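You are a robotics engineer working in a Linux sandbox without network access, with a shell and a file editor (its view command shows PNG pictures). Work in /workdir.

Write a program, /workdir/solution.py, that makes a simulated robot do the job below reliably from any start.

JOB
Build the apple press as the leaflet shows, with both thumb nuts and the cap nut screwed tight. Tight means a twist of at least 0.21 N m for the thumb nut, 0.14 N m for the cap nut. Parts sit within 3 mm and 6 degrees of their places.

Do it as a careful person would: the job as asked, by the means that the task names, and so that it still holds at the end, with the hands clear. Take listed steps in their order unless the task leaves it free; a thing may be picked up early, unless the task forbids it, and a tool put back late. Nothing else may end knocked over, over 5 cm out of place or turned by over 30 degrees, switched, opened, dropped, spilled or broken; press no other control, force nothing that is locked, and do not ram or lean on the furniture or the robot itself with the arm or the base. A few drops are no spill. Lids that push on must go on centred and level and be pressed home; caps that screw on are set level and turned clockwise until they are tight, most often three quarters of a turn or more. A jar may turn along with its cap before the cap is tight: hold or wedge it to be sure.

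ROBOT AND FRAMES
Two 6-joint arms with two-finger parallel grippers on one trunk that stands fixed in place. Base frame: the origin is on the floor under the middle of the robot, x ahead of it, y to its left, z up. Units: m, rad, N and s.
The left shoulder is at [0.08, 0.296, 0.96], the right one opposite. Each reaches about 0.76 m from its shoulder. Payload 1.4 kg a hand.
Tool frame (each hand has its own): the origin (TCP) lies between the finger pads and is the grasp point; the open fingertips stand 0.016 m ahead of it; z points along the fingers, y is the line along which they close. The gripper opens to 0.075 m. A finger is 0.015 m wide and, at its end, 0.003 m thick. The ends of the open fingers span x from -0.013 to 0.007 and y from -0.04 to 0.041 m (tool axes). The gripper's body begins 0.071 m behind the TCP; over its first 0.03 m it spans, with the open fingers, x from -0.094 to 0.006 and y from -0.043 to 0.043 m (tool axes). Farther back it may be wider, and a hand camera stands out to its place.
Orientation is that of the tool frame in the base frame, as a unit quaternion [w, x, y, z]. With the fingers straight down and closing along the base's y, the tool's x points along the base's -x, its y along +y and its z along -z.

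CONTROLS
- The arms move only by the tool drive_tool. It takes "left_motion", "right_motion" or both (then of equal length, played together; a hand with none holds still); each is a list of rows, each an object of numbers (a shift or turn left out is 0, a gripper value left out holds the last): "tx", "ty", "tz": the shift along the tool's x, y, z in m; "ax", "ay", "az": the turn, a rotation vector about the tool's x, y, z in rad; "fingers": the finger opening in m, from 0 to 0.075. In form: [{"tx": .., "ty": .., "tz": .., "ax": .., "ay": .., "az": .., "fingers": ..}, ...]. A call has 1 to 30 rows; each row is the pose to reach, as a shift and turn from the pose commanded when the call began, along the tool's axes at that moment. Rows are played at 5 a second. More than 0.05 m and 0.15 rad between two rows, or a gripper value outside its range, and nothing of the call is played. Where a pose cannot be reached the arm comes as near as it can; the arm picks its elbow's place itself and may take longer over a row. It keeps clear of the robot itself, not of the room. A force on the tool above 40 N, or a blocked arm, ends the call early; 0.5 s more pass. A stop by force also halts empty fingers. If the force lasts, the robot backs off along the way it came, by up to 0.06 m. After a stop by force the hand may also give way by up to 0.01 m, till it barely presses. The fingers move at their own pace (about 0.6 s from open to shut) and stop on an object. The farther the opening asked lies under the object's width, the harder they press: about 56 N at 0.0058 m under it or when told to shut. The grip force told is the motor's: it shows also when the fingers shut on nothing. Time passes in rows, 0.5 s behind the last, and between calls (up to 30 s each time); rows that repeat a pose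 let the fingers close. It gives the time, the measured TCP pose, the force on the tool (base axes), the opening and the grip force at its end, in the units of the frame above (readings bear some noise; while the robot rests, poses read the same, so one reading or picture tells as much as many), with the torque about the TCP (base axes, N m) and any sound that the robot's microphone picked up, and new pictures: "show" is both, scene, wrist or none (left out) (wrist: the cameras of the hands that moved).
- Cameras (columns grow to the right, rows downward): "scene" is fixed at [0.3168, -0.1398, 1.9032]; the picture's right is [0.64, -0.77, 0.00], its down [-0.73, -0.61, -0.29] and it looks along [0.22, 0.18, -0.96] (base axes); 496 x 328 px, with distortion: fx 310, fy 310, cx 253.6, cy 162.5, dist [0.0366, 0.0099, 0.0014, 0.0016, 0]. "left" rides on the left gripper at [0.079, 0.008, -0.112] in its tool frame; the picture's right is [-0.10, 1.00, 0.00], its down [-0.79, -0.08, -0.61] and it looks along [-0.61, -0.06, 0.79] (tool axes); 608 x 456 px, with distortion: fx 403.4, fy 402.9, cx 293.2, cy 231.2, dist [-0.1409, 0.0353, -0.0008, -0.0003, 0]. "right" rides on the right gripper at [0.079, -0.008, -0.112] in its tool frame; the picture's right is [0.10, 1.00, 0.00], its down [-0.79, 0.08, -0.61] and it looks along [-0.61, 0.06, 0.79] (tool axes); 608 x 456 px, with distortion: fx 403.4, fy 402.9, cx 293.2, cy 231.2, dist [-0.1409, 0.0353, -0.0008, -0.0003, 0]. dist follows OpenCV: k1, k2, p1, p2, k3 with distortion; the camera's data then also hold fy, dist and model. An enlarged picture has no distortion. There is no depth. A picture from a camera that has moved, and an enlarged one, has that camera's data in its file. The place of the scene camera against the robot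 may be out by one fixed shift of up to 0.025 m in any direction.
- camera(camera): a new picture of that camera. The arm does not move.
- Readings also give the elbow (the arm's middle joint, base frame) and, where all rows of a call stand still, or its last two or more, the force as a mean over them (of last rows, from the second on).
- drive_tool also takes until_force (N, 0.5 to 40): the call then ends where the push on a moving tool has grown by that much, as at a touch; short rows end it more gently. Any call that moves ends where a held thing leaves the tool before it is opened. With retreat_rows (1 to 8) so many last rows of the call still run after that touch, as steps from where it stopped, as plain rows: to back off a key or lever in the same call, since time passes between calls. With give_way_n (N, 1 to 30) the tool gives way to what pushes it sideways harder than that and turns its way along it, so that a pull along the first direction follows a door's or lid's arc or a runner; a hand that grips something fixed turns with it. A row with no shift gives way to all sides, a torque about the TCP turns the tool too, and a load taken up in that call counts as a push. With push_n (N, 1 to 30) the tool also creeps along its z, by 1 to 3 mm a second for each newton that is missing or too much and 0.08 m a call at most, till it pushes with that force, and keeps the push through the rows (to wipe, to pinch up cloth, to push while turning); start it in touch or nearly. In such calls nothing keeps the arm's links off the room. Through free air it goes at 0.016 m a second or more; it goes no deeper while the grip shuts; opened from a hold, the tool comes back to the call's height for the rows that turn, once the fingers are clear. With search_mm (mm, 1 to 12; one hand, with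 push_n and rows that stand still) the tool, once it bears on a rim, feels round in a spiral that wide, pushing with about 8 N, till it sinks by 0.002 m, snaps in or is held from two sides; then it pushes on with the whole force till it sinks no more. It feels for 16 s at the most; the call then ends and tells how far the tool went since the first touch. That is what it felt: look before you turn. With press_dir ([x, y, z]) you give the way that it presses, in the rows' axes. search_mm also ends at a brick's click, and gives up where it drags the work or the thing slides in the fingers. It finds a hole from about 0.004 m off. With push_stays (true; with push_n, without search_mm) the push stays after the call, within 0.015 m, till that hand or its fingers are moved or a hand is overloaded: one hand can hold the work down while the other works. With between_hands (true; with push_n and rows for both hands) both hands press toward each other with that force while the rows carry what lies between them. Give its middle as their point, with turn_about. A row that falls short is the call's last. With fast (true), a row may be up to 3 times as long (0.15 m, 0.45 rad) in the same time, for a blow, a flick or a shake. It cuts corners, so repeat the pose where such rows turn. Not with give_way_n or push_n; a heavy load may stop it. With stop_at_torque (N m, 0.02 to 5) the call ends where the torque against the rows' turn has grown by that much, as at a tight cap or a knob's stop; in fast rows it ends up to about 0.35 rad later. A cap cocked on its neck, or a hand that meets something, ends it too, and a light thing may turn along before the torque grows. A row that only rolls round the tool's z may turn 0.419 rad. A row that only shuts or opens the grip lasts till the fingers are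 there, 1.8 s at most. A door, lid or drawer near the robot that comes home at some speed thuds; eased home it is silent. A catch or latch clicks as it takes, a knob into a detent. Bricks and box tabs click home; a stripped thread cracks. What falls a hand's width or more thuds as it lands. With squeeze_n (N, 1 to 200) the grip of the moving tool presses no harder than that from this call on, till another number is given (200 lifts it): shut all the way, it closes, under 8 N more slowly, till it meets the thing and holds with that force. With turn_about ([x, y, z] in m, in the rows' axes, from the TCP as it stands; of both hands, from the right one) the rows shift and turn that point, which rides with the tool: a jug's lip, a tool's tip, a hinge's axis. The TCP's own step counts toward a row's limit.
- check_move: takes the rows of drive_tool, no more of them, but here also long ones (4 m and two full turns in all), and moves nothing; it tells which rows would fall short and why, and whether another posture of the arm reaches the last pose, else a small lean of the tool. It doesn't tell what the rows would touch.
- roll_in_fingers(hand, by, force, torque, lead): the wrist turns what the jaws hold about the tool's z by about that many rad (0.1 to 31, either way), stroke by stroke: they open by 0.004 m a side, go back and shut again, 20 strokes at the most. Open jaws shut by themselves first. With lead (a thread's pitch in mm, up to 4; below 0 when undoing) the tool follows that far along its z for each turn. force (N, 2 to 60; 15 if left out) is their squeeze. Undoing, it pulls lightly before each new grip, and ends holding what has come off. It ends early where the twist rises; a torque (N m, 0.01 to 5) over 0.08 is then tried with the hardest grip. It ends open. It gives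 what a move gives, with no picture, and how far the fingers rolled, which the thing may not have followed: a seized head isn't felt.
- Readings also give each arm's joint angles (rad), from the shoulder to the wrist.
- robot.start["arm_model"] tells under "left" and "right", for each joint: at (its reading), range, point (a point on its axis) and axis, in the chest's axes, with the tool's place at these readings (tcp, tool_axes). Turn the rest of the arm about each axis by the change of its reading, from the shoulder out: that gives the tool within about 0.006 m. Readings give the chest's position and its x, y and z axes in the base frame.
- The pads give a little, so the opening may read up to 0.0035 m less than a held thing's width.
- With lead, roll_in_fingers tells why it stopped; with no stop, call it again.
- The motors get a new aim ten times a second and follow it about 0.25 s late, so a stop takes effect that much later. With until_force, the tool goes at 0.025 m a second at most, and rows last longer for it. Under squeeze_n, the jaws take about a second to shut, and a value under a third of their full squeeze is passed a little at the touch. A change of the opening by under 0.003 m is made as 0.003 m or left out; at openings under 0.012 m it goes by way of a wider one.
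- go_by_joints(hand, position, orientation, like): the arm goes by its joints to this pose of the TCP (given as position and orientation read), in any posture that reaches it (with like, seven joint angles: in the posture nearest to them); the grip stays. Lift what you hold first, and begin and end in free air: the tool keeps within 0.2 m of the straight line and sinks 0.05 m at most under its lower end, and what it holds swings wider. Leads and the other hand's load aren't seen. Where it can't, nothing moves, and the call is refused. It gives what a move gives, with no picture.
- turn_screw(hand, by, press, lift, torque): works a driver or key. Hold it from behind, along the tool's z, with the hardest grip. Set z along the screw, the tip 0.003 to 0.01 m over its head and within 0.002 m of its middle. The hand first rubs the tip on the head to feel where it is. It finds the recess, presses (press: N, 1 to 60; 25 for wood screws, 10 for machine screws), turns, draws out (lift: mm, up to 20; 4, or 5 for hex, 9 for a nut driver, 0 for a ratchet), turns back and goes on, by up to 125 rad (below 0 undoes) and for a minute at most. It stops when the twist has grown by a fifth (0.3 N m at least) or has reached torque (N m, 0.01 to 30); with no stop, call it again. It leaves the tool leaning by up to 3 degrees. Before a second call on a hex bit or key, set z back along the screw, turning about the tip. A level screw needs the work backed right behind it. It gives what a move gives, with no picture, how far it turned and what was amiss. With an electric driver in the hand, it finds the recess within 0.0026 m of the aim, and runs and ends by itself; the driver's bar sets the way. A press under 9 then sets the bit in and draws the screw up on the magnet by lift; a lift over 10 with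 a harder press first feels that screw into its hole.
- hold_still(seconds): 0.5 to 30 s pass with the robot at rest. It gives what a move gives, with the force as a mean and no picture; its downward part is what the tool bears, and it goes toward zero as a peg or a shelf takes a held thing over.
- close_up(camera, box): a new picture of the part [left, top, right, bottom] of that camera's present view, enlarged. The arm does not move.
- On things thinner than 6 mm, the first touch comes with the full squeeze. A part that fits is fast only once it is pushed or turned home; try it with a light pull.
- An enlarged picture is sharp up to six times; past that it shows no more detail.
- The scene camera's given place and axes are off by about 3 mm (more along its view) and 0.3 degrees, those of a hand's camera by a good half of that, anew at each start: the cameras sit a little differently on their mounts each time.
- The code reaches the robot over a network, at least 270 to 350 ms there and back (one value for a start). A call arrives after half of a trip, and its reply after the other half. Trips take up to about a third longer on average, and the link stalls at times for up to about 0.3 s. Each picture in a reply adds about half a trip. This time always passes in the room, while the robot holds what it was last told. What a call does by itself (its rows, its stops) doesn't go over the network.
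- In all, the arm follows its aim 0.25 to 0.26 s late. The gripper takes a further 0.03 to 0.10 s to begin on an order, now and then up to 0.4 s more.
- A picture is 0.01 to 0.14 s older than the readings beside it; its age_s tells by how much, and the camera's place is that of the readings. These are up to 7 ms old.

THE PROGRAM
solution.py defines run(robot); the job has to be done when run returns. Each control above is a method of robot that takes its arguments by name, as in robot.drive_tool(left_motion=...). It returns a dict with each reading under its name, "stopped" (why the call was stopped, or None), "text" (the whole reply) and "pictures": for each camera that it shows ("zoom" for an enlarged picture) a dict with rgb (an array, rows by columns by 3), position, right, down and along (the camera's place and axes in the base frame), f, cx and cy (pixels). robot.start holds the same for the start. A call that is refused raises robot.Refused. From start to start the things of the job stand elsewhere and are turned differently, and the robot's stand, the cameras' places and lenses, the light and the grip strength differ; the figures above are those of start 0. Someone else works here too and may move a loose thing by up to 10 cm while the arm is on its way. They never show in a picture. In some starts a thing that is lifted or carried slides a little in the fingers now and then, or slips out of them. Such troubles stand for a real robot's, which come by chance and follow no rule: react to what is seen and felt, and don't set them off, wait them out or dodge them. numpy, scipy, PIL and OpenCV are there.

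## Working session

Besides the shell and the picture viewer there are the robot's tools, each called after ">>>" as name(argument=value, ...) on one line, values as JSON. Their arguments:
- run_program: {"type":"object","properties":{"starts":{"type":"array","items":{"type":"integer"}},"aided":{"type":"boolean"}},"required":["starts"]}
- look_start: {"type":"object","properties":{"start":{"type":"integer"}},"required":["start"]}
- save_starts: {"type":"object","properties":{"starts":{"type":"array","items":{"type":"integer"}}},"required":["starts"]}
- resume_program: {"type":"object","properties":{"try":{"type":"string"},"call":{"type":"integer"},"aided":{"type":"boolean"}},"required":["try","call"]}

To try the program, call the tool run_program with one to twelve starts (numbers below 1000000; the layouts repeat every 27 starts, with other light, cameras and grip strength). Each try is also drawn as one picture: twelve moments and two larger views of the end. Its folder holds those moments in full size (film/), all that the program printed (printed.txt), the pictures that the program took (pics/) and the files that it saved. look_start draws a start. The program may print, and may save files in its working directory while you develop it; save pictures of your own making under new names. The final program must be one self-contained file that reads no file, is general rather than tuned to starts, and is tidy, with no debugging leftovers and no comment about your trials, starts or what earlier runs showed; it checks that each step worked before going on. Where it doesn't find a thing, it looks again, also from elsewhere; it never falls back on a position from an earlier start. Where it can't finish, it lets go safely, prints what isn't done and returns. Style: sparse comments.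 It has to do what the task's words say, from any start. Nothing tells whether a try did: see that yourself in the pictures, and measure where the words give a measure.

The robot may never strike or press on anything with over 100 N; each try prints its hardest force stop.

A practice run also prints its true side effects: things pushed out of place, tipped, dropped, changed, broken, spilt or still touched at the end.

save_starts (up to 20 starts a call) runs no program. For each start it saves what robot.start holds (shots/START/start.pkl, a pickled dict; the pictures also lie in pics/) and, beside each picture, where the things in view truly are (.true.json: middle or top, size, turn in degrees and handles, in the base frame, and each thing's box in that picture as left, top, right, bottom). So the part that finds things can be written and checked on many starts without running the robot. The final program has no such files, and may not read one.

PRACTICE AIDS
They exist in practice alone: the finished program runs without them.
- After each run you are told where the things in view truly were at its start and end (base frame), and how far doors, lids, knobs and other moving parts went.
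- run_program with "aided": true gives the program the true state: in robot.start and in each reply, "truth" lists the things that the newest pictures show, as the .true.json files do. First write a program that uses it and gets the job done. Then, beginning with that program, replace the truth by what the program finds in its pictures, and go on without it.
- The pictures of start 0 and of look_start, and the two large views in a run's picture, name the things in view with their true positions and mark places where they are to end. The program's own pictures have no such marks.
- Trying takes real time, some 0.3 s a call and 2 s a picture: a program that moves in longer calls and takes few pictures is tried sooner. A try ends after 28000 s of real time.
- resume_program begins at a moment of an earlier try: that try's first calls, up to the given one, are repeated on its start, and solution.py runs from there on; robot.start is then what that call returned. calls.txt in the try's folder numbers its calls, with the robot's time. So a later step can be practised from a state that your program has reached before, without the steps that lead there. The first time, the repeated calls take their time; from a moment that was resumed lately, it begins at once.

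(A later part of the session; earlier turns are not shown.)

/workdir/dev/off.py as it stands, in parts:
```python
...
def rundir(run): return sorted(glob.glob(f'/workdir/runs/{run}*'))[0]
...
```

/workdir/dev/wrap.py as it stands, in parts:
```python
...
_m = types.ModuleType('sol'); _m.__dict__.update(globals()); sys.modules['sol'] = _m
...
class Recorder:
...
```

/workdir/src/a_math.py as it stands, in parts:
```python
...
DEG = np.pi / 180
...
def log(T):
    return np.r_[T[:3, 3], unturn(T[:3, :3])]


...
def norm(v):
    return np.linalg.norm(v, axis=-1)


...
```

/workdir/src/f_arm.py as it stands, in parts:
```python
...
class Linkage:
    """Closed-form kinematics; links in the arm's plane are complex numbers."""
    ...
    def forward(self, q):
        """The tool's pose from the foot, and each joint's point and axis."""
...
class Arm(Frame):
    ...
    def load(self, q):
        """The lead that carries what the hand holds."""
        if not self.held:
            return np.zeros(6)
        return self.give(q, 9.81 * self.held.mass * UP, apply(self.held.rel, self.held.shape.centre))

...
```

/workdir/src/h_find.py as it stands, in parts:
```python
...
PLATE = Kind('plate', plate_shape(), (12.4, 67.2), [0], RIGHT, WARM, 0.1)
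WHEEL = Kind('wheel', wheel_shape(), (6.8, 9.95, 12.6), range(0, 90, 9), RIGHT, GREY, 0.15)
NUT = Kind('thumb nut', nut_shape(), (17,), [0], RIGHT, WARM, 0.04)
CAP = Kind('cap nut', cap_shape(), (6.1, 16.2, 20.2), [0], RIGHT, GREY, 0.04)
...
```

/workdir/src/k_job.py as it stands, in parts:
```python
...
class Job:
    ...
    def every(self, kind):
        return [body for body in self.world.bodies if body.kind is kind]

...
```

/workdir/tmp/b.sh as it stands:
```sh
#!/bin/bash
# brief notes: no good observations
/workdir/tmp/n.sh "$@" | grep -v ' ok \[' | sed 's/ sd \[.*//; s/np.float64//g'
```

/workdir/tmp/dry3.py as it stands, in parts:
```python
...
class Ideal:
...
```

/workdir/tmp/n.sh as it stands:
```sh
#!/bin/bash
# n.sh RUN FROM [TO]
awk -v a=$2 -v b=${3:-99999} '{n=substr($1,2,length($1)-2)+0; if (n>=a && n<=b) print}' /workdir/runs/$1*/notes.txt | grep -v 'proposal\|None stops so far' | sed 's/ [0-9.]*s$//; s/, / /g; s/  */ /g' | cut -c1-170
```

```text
[180] 382s   placed stave [0.1, -0.3, -0.2, 0.0, -0.3, -0.5]
[203] 432s   placed stave [-0.1, -0.2, 0.2, 0.1, -0.5, 0.8]
[226] 489s   placed stave [0.0, 0.2, -0.3, -0.4, -0.0, -0.2]
[248] 537s   placed stave [0.2, -0.3, 0.0, 0.1, -0.5, -0.0]
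[271] 588s   placed stave [-0.1, 0.4, -0.0, 0.2, -0.3, 0.1]
[311] 674s   placed hoop [2.6, -4.6, 0.1, 0.2, -0.2, -0.5]
[317] 693s SETBACK the fingers met something at the hoop take
[324] 710s   placed hoop [1.4, -2.4, 1.7, 0.5, -0.0, -0.7]
[356] 771s   placed hoop [-0.9, -2.0, 0.1, 0.2, 0.0, -0.4]
[389] 839s   placed plate [-1.6, -1.2, 0.6, 0.9, 0.3, -0.0]
[421] 905s   placed beam [-0.7, -0.4, 0.0, 0.3, 0.0, 0.0]
[504] 1153s SETBACK the thumb nut is not where it was reach
[602] 1426s   placed wheel [-0.5, 0.4, -0.1, -0.1, 0.1, 0.2]
[676] 1651s   wheel [-0.2, -0.2, -0.4, -0.2, 0.2, 7.0]
[709] 1712s   wheel [-0.4, -0.0, -0.2, -0.2, -0.0, 0.5]
[711] 1722s END clear real 3931

start 37: the program ran to its end; ended at 1571 s after 641 calls; force stops 0; side effects: none; picture: runs/037_start37/film.png
truly, at the start (base frame, m): press stand middle [0.615, 0.006, 0.846], turned -93.0 degrees; socket ring middle [0.663, -0.213, 0.75], turned -77.0 degrees; oak stave middle [0.382, 0.369, 0.805], turned -101.0 degrees; oak stave middle [0.451, 0.356, 0.805], turned -101.0 degrees; oak stave middle [0.373, 0.32, 0.805], turned -101.0 degrees; oak stave middle [0.442, 0.307, 0.805], turned -101.0 degrees; oak stave middle [0.433, 0.258, 0.805], turned -101.0 degrees; oak stave middle [0.364, 0.271, 0.805], turned -101.0 degrees; oak stave middle [0.355, 0.222, 0.805], turned -101.0 degrees; oak stave middle [0.423, 0.209, 0.805], turned -101.0 degrees; basket hoop middle [0.677, -0.395, 0.753], turned -82.0 degrees; pressing plate middle [0.402, -0.148, 0.774], turned -81.0 degrees; press beam middle [0.61, 0.306, 0.808], turned -114.0 degrees; hand wheel middle [0.391, -0.338, 0.747], turned -80.0 degrees; thumb nut middle [0.524, -0.193, 0.748], turned -112.0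 degrees; thumb nut middle [0.482, -0.256, 0.748], turned -90.0 degrees
truly, at the end (base frame, m): press stand middle [0.478, 0.008, 0.846], turned -92.0 degrees; socket ring middle [0.489, 0.008, 0.79], turned -47.0 degrees; oak stave middle [0.447, -0.03, 0.835], turned -137.0 degrees; oak stave middle [0.527, -0.033, 0.835], turned 133.0 degrees; oak stave middle [0.491, 0.065, 0.835], turned -92.0 degrees; oak stave middle [0.546, 0.006, 0.835], turned 178.0 degrees; oak stave middle [0.487, -0.048, 0.835], turned -92.0 degrees; oak stave middle [0.432, 0.011, 0.835], turned 178.0 degrees; oak stave middle [0.45, 0.05, 0.835], turned -47.0 degrees; basket hoop middle [0.49, 0.008, 0.887], turned -3.0 degrees; pressing plate middle [0.486, 0.007, 0.835], turned -68.0 degrees; press beam middle [0.49, 0.008, 0.943], turned -93.0 degrees; hand wheel middle [0.489, 0.008, 0.982], turned -3.0 degrees; thumb nut middle [0.486, -0.09, 0.951], turned 54.0 degrees; thumb nut middle [0.494, 0.106, 0.951], turned 87.0 degrees; cap nut middle [0.49, 0.008, 1.001], turned 129.0 degrees
[65] 143s   placed ring [0.5, 0.0, 0.0, -0.4, -0.0, 0.0]
[92] 213s   placed stave [0.3, 0.4, -0.4, 0.3, 0.0, -0.3]
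[115] 261s   placed stave [-0.3, -0.1, -0.2, 0.0, 0.1, 0.1]
[139] 312s   placed stave [-0.6, 0.5, -0.6, 0.0, 0.0, 0.5]
[162] 366s   placed stave [0.1, -0.6, -0.2, -0.2, -0.1, 0.3]
[186] 416s   placed stave [0.1, -0.8, -0.5, -0.5, -0.2, 0.3]
REFUSED go_by_joints it found no way there; nothing moved
[208] 459s   placed stave [-0.0, -0.1, -0.7, -0.3, -0.1, -0.1]
[230] 507s   placed stave [0.2, -0.3, 0.1, 0.2, -0.3, 0.4]
[251] 556s   placed stave [-0.4, 0.3, -0.4, -0.1, -0.0, -0.1]
[287] 633s   placed hoop [0.2, -0.8, -0.3, 0.1, 0.1, -0.2]
[313] 686s   placed plate [-1.5, -0.2, 1.3, 0.4, -2.0, -0.0]
[347] 757s   placed beam [-0.2, -0.7, 0.4, -0.2, -0.1, -0.0]
[410] 962s SETBACK the thumb nut is not where it was reach
[525] 1270s   placed wheel [0.1, -0.4, -0.3, -0.2, -0.1, -0.2]
[609] 1508s   wheel [-0.2, 0.1, -0.2, -0.2, -0.2, 7.0]
[639] 1560s   wheel [0.3, 0.1, 0.4, 0.2, -0.2, -0.8]
[641] 1570s END clear real 3653

start 38: the program ran to its end; ended at 1640 s after 690 calls; force stops 0; side effects: none; picture: runs/037_start38/film.png
truly, at the start (base frame, m): press stand middle [0.616, 0.041, 0.846], turned -90.0 degrees; socket ring middle [0.696, -0.207, 0.75], turned -80.0 degrees; oak stave middle [0.417, 0.368, 0.805], turned -96.0 degrees; oak stave middle [0.487, 0.36, 0.805], turned -96.0 degrees; oak stave middle [0.412, 0.318, 0.805], turned -96.0 degrees; oak stave middle [0.482, 0.31, 0.805], turned -96.0 degrees; oak stave middle [0.476, 0.261, 0.805], turned -96.0 degrees; oak stave middle [0.407, 0.268, 0.805], turned -96.0 degrees; oak stave middle [0.401, 0.218, 0.805], turned -96.0 degrees; oak stave middle [0.471, 0.211, 0.805], turned -96.0 degrees; basket hoop middle [0.722, -0.388, 0.753], turned -113.0 degrees; pressing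 plate middle [0.432, -0.128, 0.774], turned -90.0 degrees; press beam middle [0.728, 0.313, 0.808], turned -101.0 degrees; hand wheel middle [0.441, -0.321, 0.747], turned -75.0 degrees; thumb nut middle [0.554, -0.147, 0.748], turned -79.0 degrees; thumb nut middle [0.531, -0.212, 0.748], turned -113.0 degrees
truly, at the end (base frame, m): press stand middle [0.488, 0.031, 0.846], turned -86.0 degrees; socket ring middle [0.499, 0.032, 0.79], turned -41.0 degrees; oak stave middle [0.461, -0.01, 0.835], turned -131.0 degrees; oak stave middle [0.542, -0.004, 0.835], turned 139.0 degrees; oak stave middle [0.495, 0.089, 0.835], turned -85.0 degrees; oak stave middle [0.556, 0.037, 0.835], turned -176.0 degrees; oak stave middle [0.536, 0.076, 0.835], turned -131.0 degrees; oak stave middle [0.457, 0.069, 0.835], turned -41.0 degrees; oak stave middle [0.442, 0.029, 0.835], turned -176.0 degrees; oak stave middle [0.502, -0.024, 0.835], turned -86.0 degrees; basket hoop middle [0.498, 0.033, 0.887], turned -86.0 degrees; pressing plate middle [0.499, 0.031, 0.835], turned -88.0 degrees; press beam middle [0.499, 0.032, 0.943], turned -86.0 degrees; hand wheel middle [0.498, 0.032, 0.982], turned 5.0 degrees; thumb nut middle [0.493, 0.13, 0.951], turned 76.0 degrees; thumb nut middle [0.506, -0.066, 0.951], turned 59.0 degrees
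[69] 149s   placed ring [0.7, -0.7, 0.0, -0.3, -0.1, 0.1]
[95] 208s   placed stave [0.5, 0.1, -0.3, 0.3, -0.1, -0.2]
[121] 261s   placed stave [0.3, -0.2, -0.4, 0.1, -0.3, -0.4]
[145] 314s   placed stave [-0.6, -0.1, -0.4, 0.2, -0.1, 0.3]
[170] 363s   placed stave [0.0, -0.3, 0.0, 0.0, -0.1, 0.0]
[196] 416s   placed stave [0.4, -0.3, -0.1, 0.0, -0.4, 0.1]
[219] 474s   placed stave [0.1, 0.0, -0.3, -0.1, -0.2, 0.0]
[242] 524s   placed stave [0.3, 0.1, -0.1, 0.5, -0.3, -0.4]
[265] 576s   placed stave [-0.7, 0.3, -0.3, 0.0, 0.2, -0.1]
[299] 646s   placed hoop [-0.1, 0.3, -0.2, 0.1, 0.2, 0.1]
[329] 705s   placed plate [-1.3, -1.3, 0.7, 0.8, 0.7, -0.0]
[360] 767s   placed beam [-0.3, -0.7, 0.6, 0.3, -0.1, -0.0]
[541] 1261s   placed wheel [-0.2, 0.5, -0.2, -0.3, 0.0, 0.4]
[624] 1503s   wheel [-0.3, -0.2, -0.3, -0.2, 0.0, 5.9]
[657] 1567s   wheel [-0.1, -0.2, -0.3, -0.2, 0.1, 7.2]
[687] 1624s   wheel [0.0, -0.2, -0.4, -0.2, 0.1, 0.8]
[690] 1639s END clear real 3902
```

```bash
cd /workdir && cat tmp/tr.py && tmp/n.sh 037_start23 341 393 | cut -c1-220
```

```text
# tr.py RUN lo hi name : changes in the true state of things
import pickle,glob,sys
d=sorted(glob.glob(f'/workdir/runs/{sys.argv[1]}*'))[0]; L,M=pickle.load(open(d+'/log.pkl','rb'))
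base=0 if 'arm_model' in L[0][2] and L[0][2].get('time_s',1)<.5 else int(open(d+'/notes.txt').read().split(']')[0][1:])
last=None
for n in range(int(sys.argv[2]),min(int(sys.argv[3])+1,len(L)+base)):
    name,k,r,t=L[n-base]; T=r.get('truth')
    if T is None: continue
    if isinstance(T,dict): T=T.get('things',T)
    cur=[(x['name'][-5:],*[round(c*1000) for c in x['centre']],int(x['yaw']),x.get('tilt')) for x in T if any(w in x['name'] for w in sys.argv[4].split(','))]
    if cur!=last: print(n,name[:6],str(cur).replace("'",'').replace(',',''))
    last=cur
[341] 686s see left f1189 stand: n=164 q=0.73 s=2.1 ok [-0.6 -0.1 -0.0 -0.2 0.1 0.0]
[341] 686s see left f1189 hoop: n=323 q=0.76 s=0.7 ok [0.1 0.2 0.0 0.1 -0.0 -0.1]
[341] 686s see right f984 stand: n=107 q=0.82 s=2.9 ok [1.8 -3.3 -1.5 -0.3 -0.4 -0.0]
[341] 686s see right f984 hoop: n=298 q=0.84 s=3.4 ok [0.7 -0.4 0.4 -0.3 -0.1 0.0]
[341] 686s see left f1189 plate: n=50 q=0.77 s=2.3 ok [-1.0 -0.9 -0.3 1.4 0.2 0.2]
[341] 686s see right f984 plate: n=14 q=0.87 s=3.6 ok [-0.5 1.6 1.3 -0.7 -0.3 -0.0]
[341] 686s error [-1.4 0.3 1.8 0.4 -0.9 0.0] sd [0.414 0.428 0.242 0.411 0.369 1. ]
[341] 686s placed plate [-1.4 0.3 1.8 0.4 -0.9 0.0]
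[341] 686s STEP beam
[341] 686s plan left beam cost 1.6 pitch 63 width 15.8 [0. 0. 0.034]
[344] 696s see left f403 beam: n=280 q=0.71 s=3.1 ok [2.4 -1.8 2.3 0.0 -0.1 -0.1]
[346] 698s see left f403 beam: n=401 q=0.67 s=2.0 ok [-1.8 0.3 0.7 0.1 0.1 0.1]
[347] 701s reach miss [-0.5 0.3 -2.1] [-0.1 0.3 -0.1]
[348] 703s closed 14.8 of 15.8 58.9
[349] 706s drive_tool: stopped in row 10 (left hand): the arm was blocked; the commanded pose is now the measured one stopped in row 10 (left hand): the arm was blocked; 
[350] 708s SETBACK the left arm met something follow
[356] 719s lowered to 0.0 2 [-0.5 -2.5 2.0 -0.3 -0.0 -0.1] [-1.7 -0.2 2.9]
[358] 722s SETBACK 'NoneType' object has no attribute 'loosen' let_go
[361] 733s plan left beam cost 2.3 pitch 70 width 15.8 [0. 0. 0.034]
[363] 739s see left f403 beam: n=279 q=0.71 s=2.6 ok [-6.2 -2.4 1.2 0.5 -0.1 0.4]
[365] 742s see left f403 beam: n=355 q=0.64 s=4.0 ok [-1.9 -0.2 1.5 0.4 -0.0 -0.8]
[366] 745s reach miss [ 0.8 -0.1 6. ] [0.1 -0.8 -0.1]
[367] 747s reach miss [ 1.7 -0.2 4.4] [0.0 -1.5 -0.2]
[369] 750s closed 15.2 of 15.8 59.3
[370] 754s drive_tool: stopped in row 10 (left hand): the arm was blocked; the commanded pose is now the measured one stopped in row 10 (left hand): the arm was blocked; 
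[371] 755s SETBACK the left arm met something follow
[373] 760s drive_tool: stopped in row 9 (left hand): the arm was blocked; the commanded pose is now the measured one stopped in row 9 (left hand): the arm was blocked; th
[374] 761s SETBACK the left arm met something follow
[377] 768s lowered to 0.0 2 [-1.5 -0.4 2.7 0.1 0.0 0.3] [-15.8 4.7 3.0]
[379] 771s SETBACK 'NoneType' object has no attribute 'loosen' let_go
[381] 778s plan left beam cost 3.3 pitch 70 width 15.8 [0. 0. 0.034]
[383] 784s see left f403 beam: n=330 q=0.71 s=2.0 ok [-2.7 -2.2 1.0 0.4 0.1 0.2]
[385] 787s see left f403 beam: n=356 q=0.70 s=1.9 ok [1.6 -0.1 0.8 0.3 -0.0 -0.2]
[386] 790s reach miss [-0. 0.1 2. ] [0.0 -0.2 0.2]
[387] 791s closed 14.8 of 15.8 59.3
[388] 794s drive_tool: stopped in row 9 (left hand): the arm was blocked; the commanded pose is now the measured one stopped in row 9 (left hand): the arm was blocked; th
[389] 796s SETBACK the left arm met something follow
[389] 796s GAVE UP beam the left arm met something
[391] 800s drive_tool: stopped in row 9 (left hand): the arm was blocked; the commanded pose is now the measured one stopped in row 9 (left hand): the arm was blocked; th
[393] 803s END beam real 1712
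```

```bash
cd /workdir && cat > tmp/c1.py <<'E'
# c1.py RUN calls : details of the moves in these calls
import sys; A=sys.argv[1:]; sys.argv=sys.argv[:1]
exec(open('/workdir/dev/off.py').read())
L,M=pickle.load(open(rundir(A[0])+'/log.pkl','rb'))
base=0 if 'arm_model' in L[0][2] and L[0][2].get('time_s',1)<.5 else int(open(rundir(A[0])+'/notes.txt').read().split(']')[0][1:])
for n in map(int,A[1].split(',')):
    name,k,r,t=L[n-base]; print('---',n,name,{a:b for a,b in k.items() if 'motion' not in a})
    for s in ('left','right'):
        if s+'_motion' in k:
            if len(A)>2:
                for row in k[s+'_motion']: print('   ',np.array([v for v in row.values()]))
            print(s,len(k[s+'_motion']),'rows; pos',r[s+'_position'],'q',r[s+'_joint angles'],'F',r[s+'_contact_force'],'w',r[s+'_grip_width'])
    print(r.get('stopped'), [l for l in r['text'].split('\n') if 'hand' in l or 'sound' in l or 'heard' in l][:3])
    for m in M:
        if m['n']==n: print('  q0',m['q0'],'\n  goal',m['path'][-1],'\n  got',m['ang'], 'dp',m['dp']*1000)
E
cd tmp/w1; python ../c1.py 037_start23 347,348,349,350 rows; python ../c1.py 037_start22 330,331; cd ../..; python tmp/tr.py 037_start23 341 393 beam
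```

```text
--- 347 drive_tool {}
    [ 0.003  0.001  0.001 -0.001  0.002 -0.   ]
    [ 0.008  0.005  0.003 -0.011  0.001 -0.002]
    [ 0.015  0.011  0.005 -0.021 -0.    -0.004]
    [ 0.019  0.015  0.007 -0.025 -0.001 -0.005]
    [ 0.021  0.016  0.008 -0.027 -0.002 -0.006]
    [ 0.021  0.016  0.008 -0.027 -0.002 -0.006]
    [ 0.021  0.016  0.008 -0.027 -0.002 -0.006]
left 7 rows; pos [0.7472, 0.1315, 0.8288] q [0.199, 1.265, 0.0, 0.794, -0.009, 1.37, -0.075] F [-4.2, 1.1, 3.6] w 0.0338
None []
  q0 [ 0.204  1.225  0.776  0.046  1.366 -0.076] 
  goal [ 0.201  1.259  0.795 -0.011  1.369 -0.076] 
  got [ 0.202  1.263  0.795 -0.01   1.372 -0.076] dp [-0.701 -0.101 -3.318]
--- 348 drive_tool {}
    [0. 0. 0. 0. 0. 0. 0.]
left 1 rows; pos [0.7475, 0.1319, 0.8289] q [0.197, 1.265, 0.0, 0.794, -0.01, 1.37, -0.073] F [-3.0, 0.0, 3.5] w 0.0148
None []
--- 349 drive_tool {}
    [-0.032  0.001 -0.007 -0.004 -0.056  0.01 ]
    [-0.064  0.001 -0.016 -0.007 -0.113  0.02 ]
    [-0.095  0.001 -0.026 -0.01  -0.169  0.03 ]
    [-0.109  0.002 -0.032 -0.011 -0.185  0.034]
    [-0.119  0.001 -0.039 -0.011 -0.185  0.034]
    [-0.13   0.    -0.046 -0.011 -0.185  0.034]
    [-0.136  0.    -0.05  -0.01  -0.185  0.034]
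    [-0.138 -0.    -0.051 -0.01  -0.185  0.034]
    [-0.138 -0.    -0.051 -0.01  -0.185  0.034]
    [-0.138 -0.    -0.051 -0.01  -0.185  0.034]
left 10 rows; pos [0.7318, 0.1361, 0.843] q [0.197, 1.216, 0.0, 0.759, 0.178, 1.379, -0.073] F [0.6, 0.0, -1.8] w 0.0148
stopped in row 10 (left hand): the arm was blocked; the commanded pose is now the measured one ['stopped in row 10 (left hand): the arm was blocked; the commanded pose is now the measured one']
--- 350 hold_still {'seconds': 0.8}
None []
--- 330 drive_tool {}
left 9 rows; pos [0.744, 0.3132, 0.8528] q [-0.052, 1.112, 0.0, 0.955, 0.042, 1.403, -0.127] F [1.0, 0.3, -2.2] w 0.0151
stopped in row 9 (left hand): the arm was blocked; the commanded pose is now the measured one ['stopped in row 9 (left hand): the arm was blocked; the commanded pose is now the measured one']
--- 331 hold_still {'seconds': 0.8}
None []
341 close_ [( beam 754 123 808 -97 0)]
348 drive_ [( beam 755 125 808 -97 0)]
349 drive_ [( beam 736 130 819 -97 6)]
350 hold_s [( beam 734 131 815 -97 7)]
352 drive_ [( beam 726 133 839 -97 10)]
353 drive_ [( beam 727 133 839 -97 10)]
354 drive_ [( beam 753 127 832 -97 3)]
356 drive_ [( beam 755 126 809 -97 1)]
357 drive_ [( beam 756 126 809 -97 1)]
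358 drive_ [( beam 755 126 808 -98 0)]
369 drive_ [( beam 755 131 808 -97 0)]
370 drive_ [( beam 739 138 819 -97 7)]
371 hold_s [( beam 736 139 815 -97 7)]
373 drive_ [( beam 721 143 829 -97 12)]
374 hold_s [( beam 713 145 815 -97 15)]
375 go_by_ [( beam 707 146 810 -97 17)]
376 drive_ [( beam 750 129 832 -97 3)]
377 drive_ [( beam 755 128 809 -97 1)]
379 drive_ [( beam 754 128 808 -97 0)]
387 drive_ [( beam 754 127 808 -97 0)]
388 drive_ [( beam 737 129 823 -97 6)]
389 hold_s [( beam 732 130 814 -97 8)]
391 drive_ [( beam 715 134 828 -97 13)]
392 hold_s [( beam 710 135 820 -97 15)]
393 go_by_ [( beam 710 135 819 -97 15)]
```

```bash
cd /workdir && cat > tmp/c2.py <<'E'
import sys; sys.argv=sys.argv[:1]
exec(open('/workdir/dev/off.py').read())
for d in sorted(glob.glob('/workdir/runs/037*')):
    L,M=pickle.load(open(d+'/log.pkl','rb'))
    lk=Linkage(L[0][2]['arm_model']['left'],np.array(L[0][2]['chest position']))
    ms=[m for m in M if m['held']=='beam'][:3]
    print(d[-7:])
    for m in ms:
        Tc,Tq=lk.forward(m['cmd'])[0],lk.forward(m['q'])[0]
        print('  ',m['n'],'pitch',round(180-np.sum(m['path'][-1][1:4])/DEG),'short',((m['ang']-m['path'][-1])*1000).round()[1:4],'lead',((m['cmd']-m['q'])*1000).round()[1:4],round(norm((Tc-Tq)[:3,3])*1000),'drive',m['drive'][1:4],'r',round(norm(Tq[:2,3]),3), L[m['n']][2]['left_contact_force'])
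E
cd tmp/w1; python ../c2.py
```

```text
start22
   334 pitch 57 short [ 7. 10. 28.] lead [-82. -47. -68.] 91 drive [-1. -1.  1.] r 0.671 [-3.1, 0.2, -10.9]
   335 pitch 65 short [13.  9.  5.] lead [ -16.   -7. -126.] 44 drive [ 1.  1. -1.] r 0.695 [2.4, 1.1, -1.5]
   336 pitch 65 short [-7.  6.  2.] lead [ 16.   3. -78.] 9 drive [ 1.  1. -1.] r 0.698 [1.3, 1.3, 2.3]
start23
   353 pitch 56 short [ 7. 12. 18.] lead [-82. -50. -65.] 91 drive [-1. -1.  1.] r 0.682 [-2.3, 0.3, -8.9]
   355 pitch 63 short [18. -8. 27.] lead [ -23.  -33. -132.] 63 drive [ 1. -1. -1.] r 0.707 [-19.8, 2.6, -4.0]
   356 pitch 63 short [-15.  19.   3.] lead [ 23. -14. -69.] 10 drive [ 1.  1. -1.] r 0.709 [-1.7, -0.2, 2.9]
start24
   383 pitch 35 short [-3. 19. 10.] lead [-60. -58. -17.] 61 drive [-1. -1.  1.] r 0.591 [-2.3, 0.8, -10.3]
   385 pitch 36 short [13.  0. 12.] lead [-10.  -7. -64.] 20 drive [ 1.  1. -1.] r 0.538 [2.3, -0.8, -0.8]
   389 pitch 37 short [7. 8. 6.] lead [-63. -15. -63.] 47 drive [-1.  1. -1.] r 0.537 [10.7, -8.7, -0.1]
start26
   353 pitch 59 short [ 19. -22.  48.] lead [-96. -23. -84.] 92 drive [-1. -1.  1.] r 0.682 [-1.9, -1.6, -9.7]
   356 pitch 57 short [-3. 28. 25.] lead [ -60.  -26. -127.] 70 drive [-1.  1. -1.] r 0.54 [8.9, -4.8, -3.7]
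   362 pitch 57 short [-6.  8. 44.] lead [   2.  -47. -146.] 59 drive [ 1. -1. -1.] r 0.541 [-8.0, 10.3, -4.8]
start29
   497 pitch 39 short [ 5. 10. 24.] lead [-77. -45. -43.] 72 drive [-1. -1.  1.] r 0.606 [0.2, 0.1, -8.9]
   500 pitch 32 short [ 22. -19.  20.] lead [-26. -16. -75.] 32 drive [ 1. -1. -1.] r 0.531 [-10.9, 9.2, -10.9]
   504 pitch 33 short [10. -7. 14.] lead [-74.  -0. -75.] 49 drive [-1.  1. -1.] r 0.529 [12.3, -9.8, 0.4]
start31
   338 pitch 39 short [-1. -5. 30.] lead [-69. -42. -44.] 67 drive [-1. -1.  1.] r 0.613 [9.7, 0.4, -6.4]
   340 pitch 35 short [2. 6. 6.] lead [-61.  -8. -74.] 46 drive [-1.  1. -1.] r 0.524 [10.1, -9.1, 1.3]
   344 pitch 37 short [8. 1. 6.] lead [-67.  -5. -78.] 47 drive [-1.  1. -1.] r 0.525 [10.2, -10.0, 0.4]
start32
   345 pitch 38 short [11.  1. 25.] lead [-67. -48. -43.] 67 drive [-1. -1.  1.] r 0.578 [-3.1, 0.4, -10.6]
   347 pitch 37 short [15. -8. 18.] lead [-71.   4. -88.] 49 drive [-1.  1. -1.] r 0.541 [13.6, -10.4, 1.4]
   351 pitch 38 short [ 15. -11.  17.] lead [-73.   8. -93.] 50 drive [-1.  1. -1.] r 0.541 [13.4, -10.6, 0.6]
start33
   340 pitch 46 short [ 19. -40.  49.] lead [-66.   2. -82.] 58 drive [-0.2 -1.   1. ] r 0.655 [-8.0, -0.5, -7.0]
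   342 pitch 42 short [ 8. -2. 12.] lead [-69.  -4. -89.] 52 drive [-1.  1. -1.] r 0.528 [9.5, -8.1, -0.6]
   346 pitch 43 short [3. 4. 4.] lead [-65. -10. -86.] 53 drive [-1.  1. -1.] r 0.527 [9.2, -9.3, -1.2]
start35
   384 pitch 43 short [ 9. -1. 39.] lead [-77. -42. -54.] 76 drive [-1. -1.  1.] r 0.628 [-0.1, -1.0, -10.2]
   386 pitch 40 short [11. -0. 13.] lead [-70.   4. -94.] 51 drive [-1.  1. -1.] r 0.538 [10.3, -9.6, -0.5]
   390 pitch 41 short [7. 4. 6.] lead [-69.  -1. -92.] 53 drive [-1.  1. -1.] r 0.538 [10.4, -10.6, -1.7]
start36
   397 pitch 38 short [ 6. -1. 35.] lead [-72. -39. -44.] 64 drive [-1. -1.  1.] r 0.554 [-0.9, -1.6, -9.7]
   399 pitch 36 short [-1. 18. -2.] lead [-64. -16. -68.] 48 drive [-1.  1. -1.] r 0.528 [12.3, -10.2, 0.7]
   403 pitch 37 short [3. 6. 4.] lead [-67.  -8. -77.] 50 drive [-1.  1. -1.] r 0.528 [10.6, -9.3, 0.4]
start37
   320 pitch 26 short [ 7. 15.  6.] lead [-60. -53.  -9.] 55 drive [-1. -1.  1.] r 0.544 [-2.0, 0.4, -9.8]
   323 pitch 33 short [ 5.  7. 20.] lead [ -4. -49. -28.] 25 drive [ 1. -1.  1.] r 0.514 [-6.7, 5.8, -8.4]
   327 pitch 34 short [ 9. 10.  7.] lead [-60. -14. -63.] 44 drive [-1.  1. -1.] r 0.515 [11.4, -10.8, 1.8]
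start38
   337 pitch 53 short [ 5. -9. 38.] lead [-84. -35. -73.] 86 drive [-1. -1.  1.] r 0.66 [-1.6, -0.6, -9.8]
   340 pitch 44 short [13.  3.  7.] lead [-14. -43. -83.] 42 drive [ 1. -1. -1.] r 0.511 [-8.2, 7.4, -8.1]
   345 pitch 44 short [ 4. -5. 23.] lead [ -65.    3. -102.] 49 drive [-1.  1. -1.] r 0.508 [8.7, -6.5, -1.8]
```

```bash
cd /workdir && tmp/b.sh 037_start24 455 483 | cut -c1-200; echo; tmp/b.sh 037_start22 440 470 | cut -c1-200
```

```text
[455] 1013s closed 29.0 of 29.5 57.7
[456] 1019s twist 130 129 None [0.12 0.08 0.1]
[459] 1026s closed 28.3 of 29.5 58.0
[460] 1031s drive_tool: stopped in row 12 (right hand): the torque grew by the amount asked; the commanded pose is now the measured one stopped in row 12 (right hand): th
[460] 1031s twist 130 125 stopped in row 12 (right hand): the torque grew by the amount asked; the commanded pose is now the measured one [-0.11 0.22 -0.3]
[464] 1038s closed 28.6 of 29.5 57.9
[465] 1040s drive_tool: stopped in row 4 (right hand): the torque grew by the amount asked; the commanded pose is now the measured one stopped in row 4 (right hand): the 
[465] 1040s twist 130 14 stopped in row 4 (right hand): the torque grew by the amount asked; the commanded pose is now the measured one [0.05 -0.26 -0.56]
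[470] 1046s error [0.2 0.3 -0.2 0.0 0.1 101.8]
[470] 1046s STEP nut2
[470] 1046s screw left thumb nut pitch 48 40.710347782811155 -89.28965221718884
[477] 1068s reach miss [0. 1.5 0.3] [-0.0 0.4 -0.1]
[478] 1070s closed 28.3 of 29.5 57.7
[479] 1072s SETBACK no free way approach
[481] 1088s lowered to 0.0 2 [-1.0 1.6 -0.6 0.6 0.3 0.0] [-5.4 7.8 4.3]
[483] 1090s SETBACK 'NoneType' object has no attribute 'loosen' let_go
[483] 1090s SETBACK no free way recover
[483] 1090s SETBACK no free way recover
[483] 1090s SETBACK no free way recover
[483] 1090s SETBACK no free way recover
[483] 1090s GAVE UP nut2 no free way
[483] 1090s END nut2 real 2491

[444] 1015s see right f1100 beam: n=212 q=0.61 s=7.1 BAD [-0.5 -4.8 -0.3 0.1 0.7 -0.5]
[444] 1015s see right f1100 beam: n=219 q=0.54 s=3.7 BAD [2.1 -4.7 0.3 0.4 0.6 -0.6]
[444] 1015s error [0.0 -0.0 0.4 0.2 0.0 83.1]
[444] 1015s height 0.35
[445] 1019s closed 28.8 of 29.5 55.0
[446] 1021s drive_tool: stopped in row 5 (right hand): the torque grew by the amount asked; the commanded pose is now the measured one stopped in row 5 (right hand): the 
[446] 1021s twist 130 25 stopped in row 5 (right hand): the torque grew by the amount asked; the commanded pose is now the measured one [0.12 0.13 -0.23]
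[450] 1028s closed 28.8 of 29.5 54.9
[451] 1030s drive_tool: stopped in row 4 (right hand): the torque grew by the amount asked; the commanded pose is now the measured one stopped in row 4 (right hand): the 
[451] 1030s twist 130 6 stopped in row 4 (right hand): the torque grew by the amount asked; the commanded pose is now the measured one [-0.09 -0.18 -0.45]
[456] 1034s error [-0.0 -0.1 0.3 0.2 0.0 84.5]
[456] 1034s STEP nut2
[456] 1034s screw right thumb nut pitch 48 78.12502455967471 8.125024559674722
[456] 1034s SETBACK no free way reach
[458] 1056s screw right thumb nut pitch 48 78.12502455967471 8.125024559674722
[463] 1070s reach miss [0.1 0.4 1.8] [-0.0 -0.2 -0.1]
[464] 1071s closed 28.8 of 29.5 54.9
[467] 1086s stand by -0.5 [(1.1) -inf -inf -inf]
[470] 1091s error [-2.5 -3.6 23.3 0.3 0.7 -0.9]
```

View /workdir/runs/037_start24/film.png

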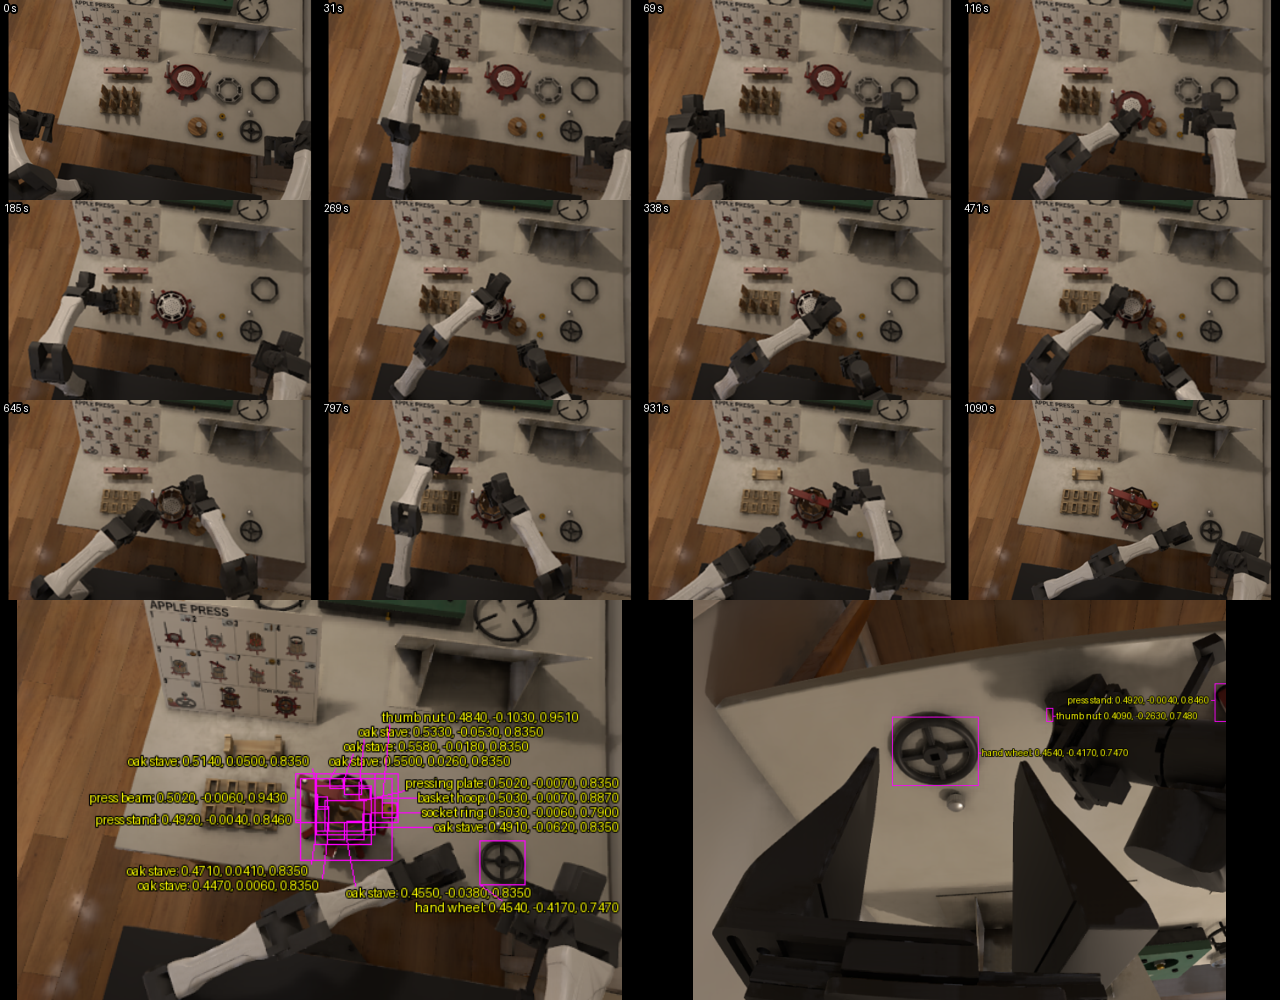

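```bash
cd /workdir && for r in "35 470 492" "36 498 512" "37 404 420"; do set -- $r; echo == $1; tmp/n.sh 037_start$1 $2 $3 | cut -c1-150 | grep -v "nudge\|trim"; done
```

```text
== 35
[470] 1004s drive_tool: stopped in row 5 (right hand): the torque grew by the amount asked; the commanded pose is now the measured one stopped in row 
[470] 1004s twist 130 19 stopped in row 5 (right hand): the torque grew by the amount asked; the commanded pose is now the measured one [0.08 -0.04 -0
[475] 1009s see right f1145 beam: n=250 q=0.79 s=3.2 ok [2.0 -0.5 -0.1 0.4 -0.2 -1.7]
[475] 1009s see right f1145 thumb nut: n=256 q=0.74 s=1.1 ok [-0.5 0.2 -0.7 -0.0 -0.2 -0.1]
[475] 1009s error [-0.0 -0.1 -0.2 0.1 -0.1 94.8] sd [0.276 0.294 0.416 0.27 0.227 0.01 ]
[475] 1009s STEP nut2
[475] 1009s screw right thumb nut pitch 48 74.76714707675345 4.767147076753444
[477] 1018s see right f1334 thumb nut: n=294 q=0.02 s=1.6 BAD [-1.7 -0.4 -1.7 -0.0 0.2 -0.0]
[477] 1018s SETBACK the thumb nut is not where it was reach
[481] 1028s see right f403 stand: n=218 q=0.73 s=2.5 ok [1.2 -4.1 -1.5 -0.3 -0.3 0.2]
[482] 1028s recognise thumb nut q=0.02 s=0.5 share=1.00
[483] 1028s check thumb nut q=0.79 s=0.4 share=1.00 1.17
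[483] 1028s see right f1626 thumb nut: n=138 q=0.79 s=0.4 ok [-0.0 -0.0 -0.6 -0.1 0.2 -0.0]
[483] 1028s screw left thumb nut pitch 48 29.377632335572684 -90.62236766442732
[486] 1045s see left f1310 thumb nut: n=297 q=0.77 s=3.4 ok [1.7 4.4 0.4 0.0 0.1 0.3]
[487] 1048s reach miss [ 0.2 1.9 -0.1] [-0.5 0.1 -0.0]
[488] 1050s closed 28.8 of 29.5 49.4
[490] 1059s stand by -0.67 [np.float64(1.0) -inf -inf -inf]
== 36
[502] 1143s see right f1102 beam: n=311 q=0.63 s=3.2 ok [0.1 -2.0 0.2 -0.0 0.1 -1.3]
[502] 1143s see right f1102 thumb nut: n=248 q=0.75 s=2.8 ok [-1.7 0.2 -1.0 0.5 -0.4 -0.4]
[502] 1143s error [-0.1 -0.3 -0.5 0.3 -0.2 80.5] sd [0.273 0.296 0.363 0.268 0.219 0.01 ]
[502] 1143s STEP nut2
[502] 1143s screw right thumb nut pitch 48 68.06239088369368 18.062390883693688
[504] 1153s see right f1363 thumb nut: n=293 q=0.03 s=1.6 BAD [1.0 1.3 1.6 0.1 -0.2 0.1]
[504] 1153s SETBACK the thumb nut is not where it was reach
[508] 1163s see right f403 stand: n=225 q=0.67 s=2.4 ok [-0.8 -4.1 -2.4 -0.4 -0.1 0.2]
[509] 1163s recognise thumb nut q=0.00 s=0.0 share=1.00
[510] 1163s check thumb nut q=0.79 s=0.4 share=1.00 1.14
[510] 1163s see right f1528 thumb nut: n=133 q=0.79 s=0.3 ok [-0.0 -0.0 -0.2 -0.1 -0.0 0.0]
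[510] 1163s screw left thumb nut pitch 32 31.928595221296803 -78.0714047787032
== 37
[405] 944s see left f1722 stand: n=36 q=0.77 s=1.4 ok [-0.0 -1.0 0.1 0.0 -0.1 -0.2]
[405] 944s see left f1722 beam: n=245 q=0.73 s=4.8 ok [-0.8 -2.3 -1.1 -0.5 -0.2 0.3]
[405] 944s see right f1162 beam: n=231 q=0.66 s=1.9 ok [0.7 -1.0 -1.2 -0.3 -0.4 -0.2]
[405] 944s see left f1722 thumb nut: n=109 q=0.76 s=0.9 ok [-0.0 0.0 -1.1 0.1 0.0 -0.0]
[405] 944s see right f1162 thumb nut: n=213 q=0.80 s=1.0 ok [-0.2 0.3 0.2 0.1 0.1 -0.0]
[405] 944s error [-0.1 -0.1 -0.5 0.0 0.1 93.4] sd [0.225 0.218 0.307 0.223 0.215 0.01 ]
[405] 944s STEP nut2
[405] 944s screw left thumb nut pitch 48 40.8460610759514 -89.15393892404862
[410] 962s see left f1252 thumb nut: n=284 q=0.01 s=1.2 BAD [0.9 -0.6 1.9 -0.2 -0.1 0.0]
[410] 962s SETBACK the thumb nut is not where it was reach
[414] 980s see right f403 stand: n=212 q=0.70 s=4.2 ok [-1.2 -3.5 0.3 -0.2 -0.2 1.1]
[415] 980s recognise thumb nut q=0.00 s=0.0 share=1.00
[416] 980s check thumb nut q=0.78 s=0.3 share=1.00 0.96
[416] 980s see right f1662 thumb nut: n=150 q=0.78 s=0.4 ok [-0.0 -0.0 -0.3 0.1 -0.0 -0.0]
[416] 980s screw right thumb nut pitch 48 78.02355615776398 8.023556157763984
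[418] 990s see right f1342 thumb nut: n=291 q=0.74 s=0.8 ok [-0.5 0.2 -0.7 -0.0 0.1 0.0]
[420] 993s see right f1419 thumb nut: n=311 q=0.72 s=0.9 ok [-0.1 0.6 -0.2 0.0 -0.0 0.1]
```

```bash
cd /workdir && for r in 35 36 37; do echo == $r; python tmp/tr.py 037_start$r 0 520 "thumb" | awk '{print}' | cut -c1-120 | awk 'NR<=4 || ($1>400)' | tail -n +1 | head -70 | awk '{k=$0; sub(/^[0-9]+ [a-z_]+ /,"",k); print}' | grep -v '95[0-9] ' ; done 2>&1 | head -60; python - <<'E'
import pickle
for r,lo,hi in ((35,468,484),(36,497,511),(37,400,417)):
    L,M=pickle.load(open(f'/workdir/runs/037_start{r}/log.pkl','rb'))
    print(r)
    for n in range(lo,hi):
        T=L[n][2].get('truth') or []
        if isinstance(T,dict): T=T['things']
        print('  ',n,L[n][0],[(x['name'],x['centre']) for x in T if 'nut' in x['name'] and x['centre'][2]<0.9])
E
```

```text
== 35
0 start [(b nut 450 -124 748 -120 0) (b nut 524 -251 748 -107 0)]
414 drive_ [(b nut 450 -124 748 -120 0) (b nut 524 -252 749 -107 0)]
415 drive_ [(b nut 450 -124 748 -120 0) (b nut 523 -252 780 -107 0)]
416 drive_ [(b nut 450 -124 748 -120 0) (b nut 523 -252 781 -107 0)]
417 drive_ [(b nut 450 -124 748 -120 0) (b nut 494 -118 979 -30 1)]
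421 drive_ [(b nut 450 -124 748 -120 0) (b nut 489 -120 974 -29 1)]
422 drive_ [(b nut 450 -124 748 -120 0) (b nut 488 -120 974 -29 1)]
425 drive_ [(b nut 450 -124 748 -120 0) (b nut 490 -118 975 -27 2)]
426 drive_ [(b nut 450 -124 748 -120 0) (b nut 490 -118 960 -27 0)]
427 drive_ [(b nut 450 -124 748 -120 0) (b nut 490 -118 960 -136 0)]
428 drive_ [(b nut 450 -124 748 -120 0) (b nut 490 -118 960 -137 0)]
== 36
0 start [(b nut 410 -60 748 -61 0) (b nut 542 -193 748 -101 0)]
428 drive_ [(b nut 410 -60 748 -61 0) (b nut 542 -193 749 -101 0)]
429 drive_ [(b nut 410 -60 748 -61 0) (b nut 541 -194 779 -101 0)]
430 drive_ [(b nut 410 -60 748 -61 0) (b nut 542 -193 780 -101 0)]
431 drive_ [(b nut 410 -60 748 -61 0) (b nut 527 -81 978 -48 1)]
435 drive_ [(b nut 410 -60 748 -61 0) (b nut 525 -82 972 -48 1)]
436 drive_ [(b nut 410 -60 748 -61 0) (b nut 524 -82 971 -48 1)]
439 drive_ [(b nut 410 -60 748 -61 0) (b nut 525 -81 972 -46 2)]
440 drive_ [(b nut 410 -60 748 -61 0) (b nut 525 -80 974 -48 1)]
441 drive_ [(b nut 410 -60 748 -61 0) (b nut 525 -81 960 -48 0)]
442 drive_ [(b nut 410 -60 748 -61 0) (b nut 525 -81 960 -137 0)]
== 37
0 start [(b nut 524 -193 748 -112 0) (b nut 482 -256 748 -90 0)]
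351 drive_ [(b nut 523 -190 749 -111 0) (b nut 482 -256 748 -90 0)]
352 drive_ [(b nut 522 -190 778 -111 0) (b nut 482 -256 748 -90 0)]
353 drive_ [(b nut 523 -190 779 -111 0) (b nut 482 -256 748 -90 0)]
35
   468 drive_tool [('thumb nut', [0.45, -0.124, 0.748])]
   469 drive_tool [('thumb nut', [0.45, -0.124, 0.748])]
   470 drive_tool [('thumb nut', [0.45, -0.124, 0.748])]
   471 drive_tool [('thumb nut', [0.45, -0.124, 0.748])]
   472 go_by_joints [('thumb nut', [0.45, -0.124, 0.748])]
   473 drive_tool [('thumb nut', [0.45, -0.124, 0.748])]
   474 close_up [('thumb nut', [0.45, -0.124, 0.748])]
   475 close_up [('thumb nut', [0.45, -0.124, 0.748])]
   476 drive_tool [('thumb nut', [0.45, -0.124, 0.748])]
   477 close_up [('thumb nut', [0.45, -0.124, 0.748])]
   478 go_by_joints [('thumb nut', [0.45, -0.124, 0.748])]
   479 drive_tool [('thumb nut', [0.45, -0.124, 0.748])]
   480 drive_tool [('thumb nut', [0.45, -0.124, 0.748])]
   481 camera [('thumb nut', [0.45, -0.124, 0.748])]
   482 close_up [('thumb nut', [0.45, -0.124, 0.748])]
   483 close_up [('thumb nut', [0.45, -0.124, 0.748])]
36
   497 drive_tool [('thumb nut', [0.41, -0.06, 0.748])]
   498 drive_tool [('thumb nut', [0.41, -0.06, 0.748])]
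   499 go_by_joints [('thumb nut', [0.41, -0.06, 0.748])]
   500 drive_tool [('thumb nut', [0.41, -0.06, 0.748])]
   501 close_up [('thumb nut', [0.41, -0.06, 0.748])]
   502 close_up [('thumb nut', [0.41, -0.06, 0.748])]
   503 drive_tool [('thumb nut', [0.41, -0.06, 0.748])]
   504 close_up [('thumb nut', [0.41, -0.06, 0.748])]
   505 go_by_joints [('thumb nut', [0.41, -0.06, 0.748])]
   506 drive_tool [('thumb nut', [0.41, -0.06, 0.748])]
   507 drive_tool [('thumb nut', [0.41, -0.06, 0.748])]
   508 camera [('thumb nut', [0.41, -0.06, 0.748])]
   509 close_up [('thumb nut', [0.41, -0.06, 0.748])]
   510 close_up [('thumb nut', [0.41, -0.06, 0.748])]
37
   400 drive_tool [('thumb nut', [0.482, -0.256, 0.748])]
   401 drive_tool [('thumb nut', [0.482, -0.256, 0.748])]
   402 go_by_joints [('thumb nut', [0.482, -0.256, 0.748])]
   403 drive_tool [('thumb nut', [0.482, -0.256, 0.748])]
   404 close_up [('thumb nut', [0.482, -0.256, 0.748])]
   405 close_up [('thumb nut', [0.482, -0.256, 0.748])]
   406 drive_tool [('thumb nut', [0.482, -0.256, 0.748])]
   407 go_by_joints [('thumb nut', [0.482, -0.256, 0.748])]
   408 drive_tool [('thumb nut', [0.482, -0.256, 0.748])]
   409 drive_tool [('thumb nut', [0.482, -0.256, 0.748])]
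   410 close_up [('thumb nut', [0.482, -0.256, 0.748])]
   411 drive_tool [('thumb nut', [0.482, -0.256, 0.748])]
   412 drive_tool [('thumb nut', [0.482, -0.256, 0.748])]
   413 drive_tool [('thumb nut', [0.482, -0.256, 0.748])]
   414 camera [('thumb nut', [0.482, -0.256, 0.748])]
   415 close_up [('thumb nut', [0.482, -0.256, 0.748])]
   416 close_up [('thumb nut', [0.482, -0.256, 0.748])]
```

```bash
cd /workdir && cat > tmp/c3.py <<'E'
import sys; A=sys.argv[1:]; sys.argv=sys.argv[:1]
exec(open('/workdir/tmp/dry3.py').read())
_m.ROBOT=Recorder(Ideal())
for r in A:
    print(r)
    for f in sorted(glob.glob(f'/workdir/runs/037_start{r}/ck_*')):
        if any(s in f for s in ('look','stand','stave8','beam','nut1')):
            job=pickle.load(open(f,'rb'))
            print('  ',f[-16:],[(b.T[:3,3]*1000).round().tolist() for b in job.every(NUT)+job.every(CAP)+job.every(WHEEL)+job.every(PLATE)])
E
cd tmp/w1; python ../c3.py 35 36 37; cd ../..;  tmp/n.sh 037_start35 15 35 | grep -i 'nut\|plate'
```

```text
35
   ck_0033_look.pkl [[529.0, -248.0, 740.0], [529.0, -248.0, 740.0], [546.0, -383.0, 740.0], [444.0, -387.0, 740.0], [415.0, -223.0, 740.0]]
   k_0058_stand.pkl [[529.0, -248.0, 740.0], [529.0, -248.0, 740.0], [546.0, -383.0, 740.0], [443.0, -387.0, 740.0], [415.0, -223.0, 740.0]]
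   _0307_stave8.pkl [[529.0, -248.0, 740.0], [529.0, -248.0, 740.0], [546.0, -383.0, 740.0], [443.0, -387.0, 740.0], [414.0, -223.0, 740.0]]
   ck_0408_beam.pkl [[529.0, -247.0, 740.0], [529.0, -247.0, 740.0], [546.0, -383.0, 740.0], [444.0, -387.0, 740.0], [503.0, -18.0, 802.0]]
   ck_0475_nut1.pkl [[497.0, -115.0, 943.0], [529.0, -247.0, 740.0], [546.0, -383.0, 740.0], [444.0, -387.0, 740.0], [506.0, -18.0, 802.0]]
36
   ck_0035_look.pkl [[544.0, -194.0, 740.0], [544.0, -194.0, 740.0], [538.0, -276.0, 740.0], [439.0, -291.0, 740.0], [451.0, -149.0, 740.0]]
   k_0047_stand.pkl [[543.0, -194.0, 740.0], [543.0, -194.0, 740.0], [538.0, -276.0, 740.0], [439.0, -291.0, 740.0], [451.0, -149.0, 740.0]]
   _0271_stave8.pkl [[543.0, -194.0, 740.0], [543.0, -194.0, 740.0], [537.0, -276.0, 740.0], [439.0, -291.0, 740.0], [450.0, -150.0, 740.0]]
   ck_0421_beam.pkl [[543.0, -194.0, 740.0], [543.0, -194.0, 740.0], [537.0, -275.0, 740.0], [439.0, -291.0, 740.0], [511.0, 14.0, 802.0]]
   ck_0502_nut1.pkl [[529.0, -83.0, 943.0], [543.0, -194.0, 740.0], [537.0, -275.0, 740.0], [439.0, -291.0, 740.0], [514.0, 13.0, 802.0]]
37
   ck_0032_look.pkl [[523.0, -192.0, 740.0], [523.0, -192.0, 740.0], [562.0, -326.0, 740.0], [390.0, -338.0, 740.0], [402.0, -147.0, 740.0]]
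   k_0044_stand.pkl [[523.0, -192.0, 740.0], [523.0, -192.0, 740.0], [561.0, -326.0, 740.0], [390.0, -338.0, 740.0], [401.0, -147.0, 740.0]]
   _0251_stave8.pkl [[522.0, -192.0, 740.0], [522.0, -192.0, 740.0], [561.0, -326.0, 740.0], [390.0, -338.0, 740.0], [401.0, -147.0, 740.0]]
   ck_0347_beam.pkl [[522.0, -192.0, 740.0], [522.0, -192.0, 740.0], [561.0, -326.0, 740.0], [390.0, -338.0, 740.0], [485.0, 7.0, 803.0]]
   ck_0405_nut1.pkl [[485.0, -92.0, 943.0], [522.0, -192.0, 740.0], [561.0, -326.0, 740.0], [390.0, -338.0, 740.0], [489.0, 6.0, 803.0]]
[27] 54s check thumb nut q=0.79 s=0.2 share=1.00 1.07
[27] 54s see right f1612 thumb nut: n=163 q=0.79 s=0.2 ok [-0.0 -0.0 -0.1 -0.1 0.1 -0.0]
[28] 54s check thumb nut q=0.84 s=0.4 share=0.82 0.89
[28] 54s see right f1612 thumb nut: n=134 q=0.84 s=0.4 ok [-0.0 -0.0 -0.3 -0.0 -0.0 -0.0]
[29] 54s check cap nut q=0.72 s=0.1 share=1.00 -0.04
[29] 54s see right f1602 cap nut: n=254 q=0.72 s=0.1 ok [-0.0 0.0 -0.1 -0.0 -0.0 -0.0]
[33] 63s check plate q=0.81 s=0.7 share=0.81 0.48
[33] 63s see right f1134 plate: n=282 q=0.81 s=0.7 ok [-0.0 -0.0 0.1 0.1 -0.1 -0.0]
```

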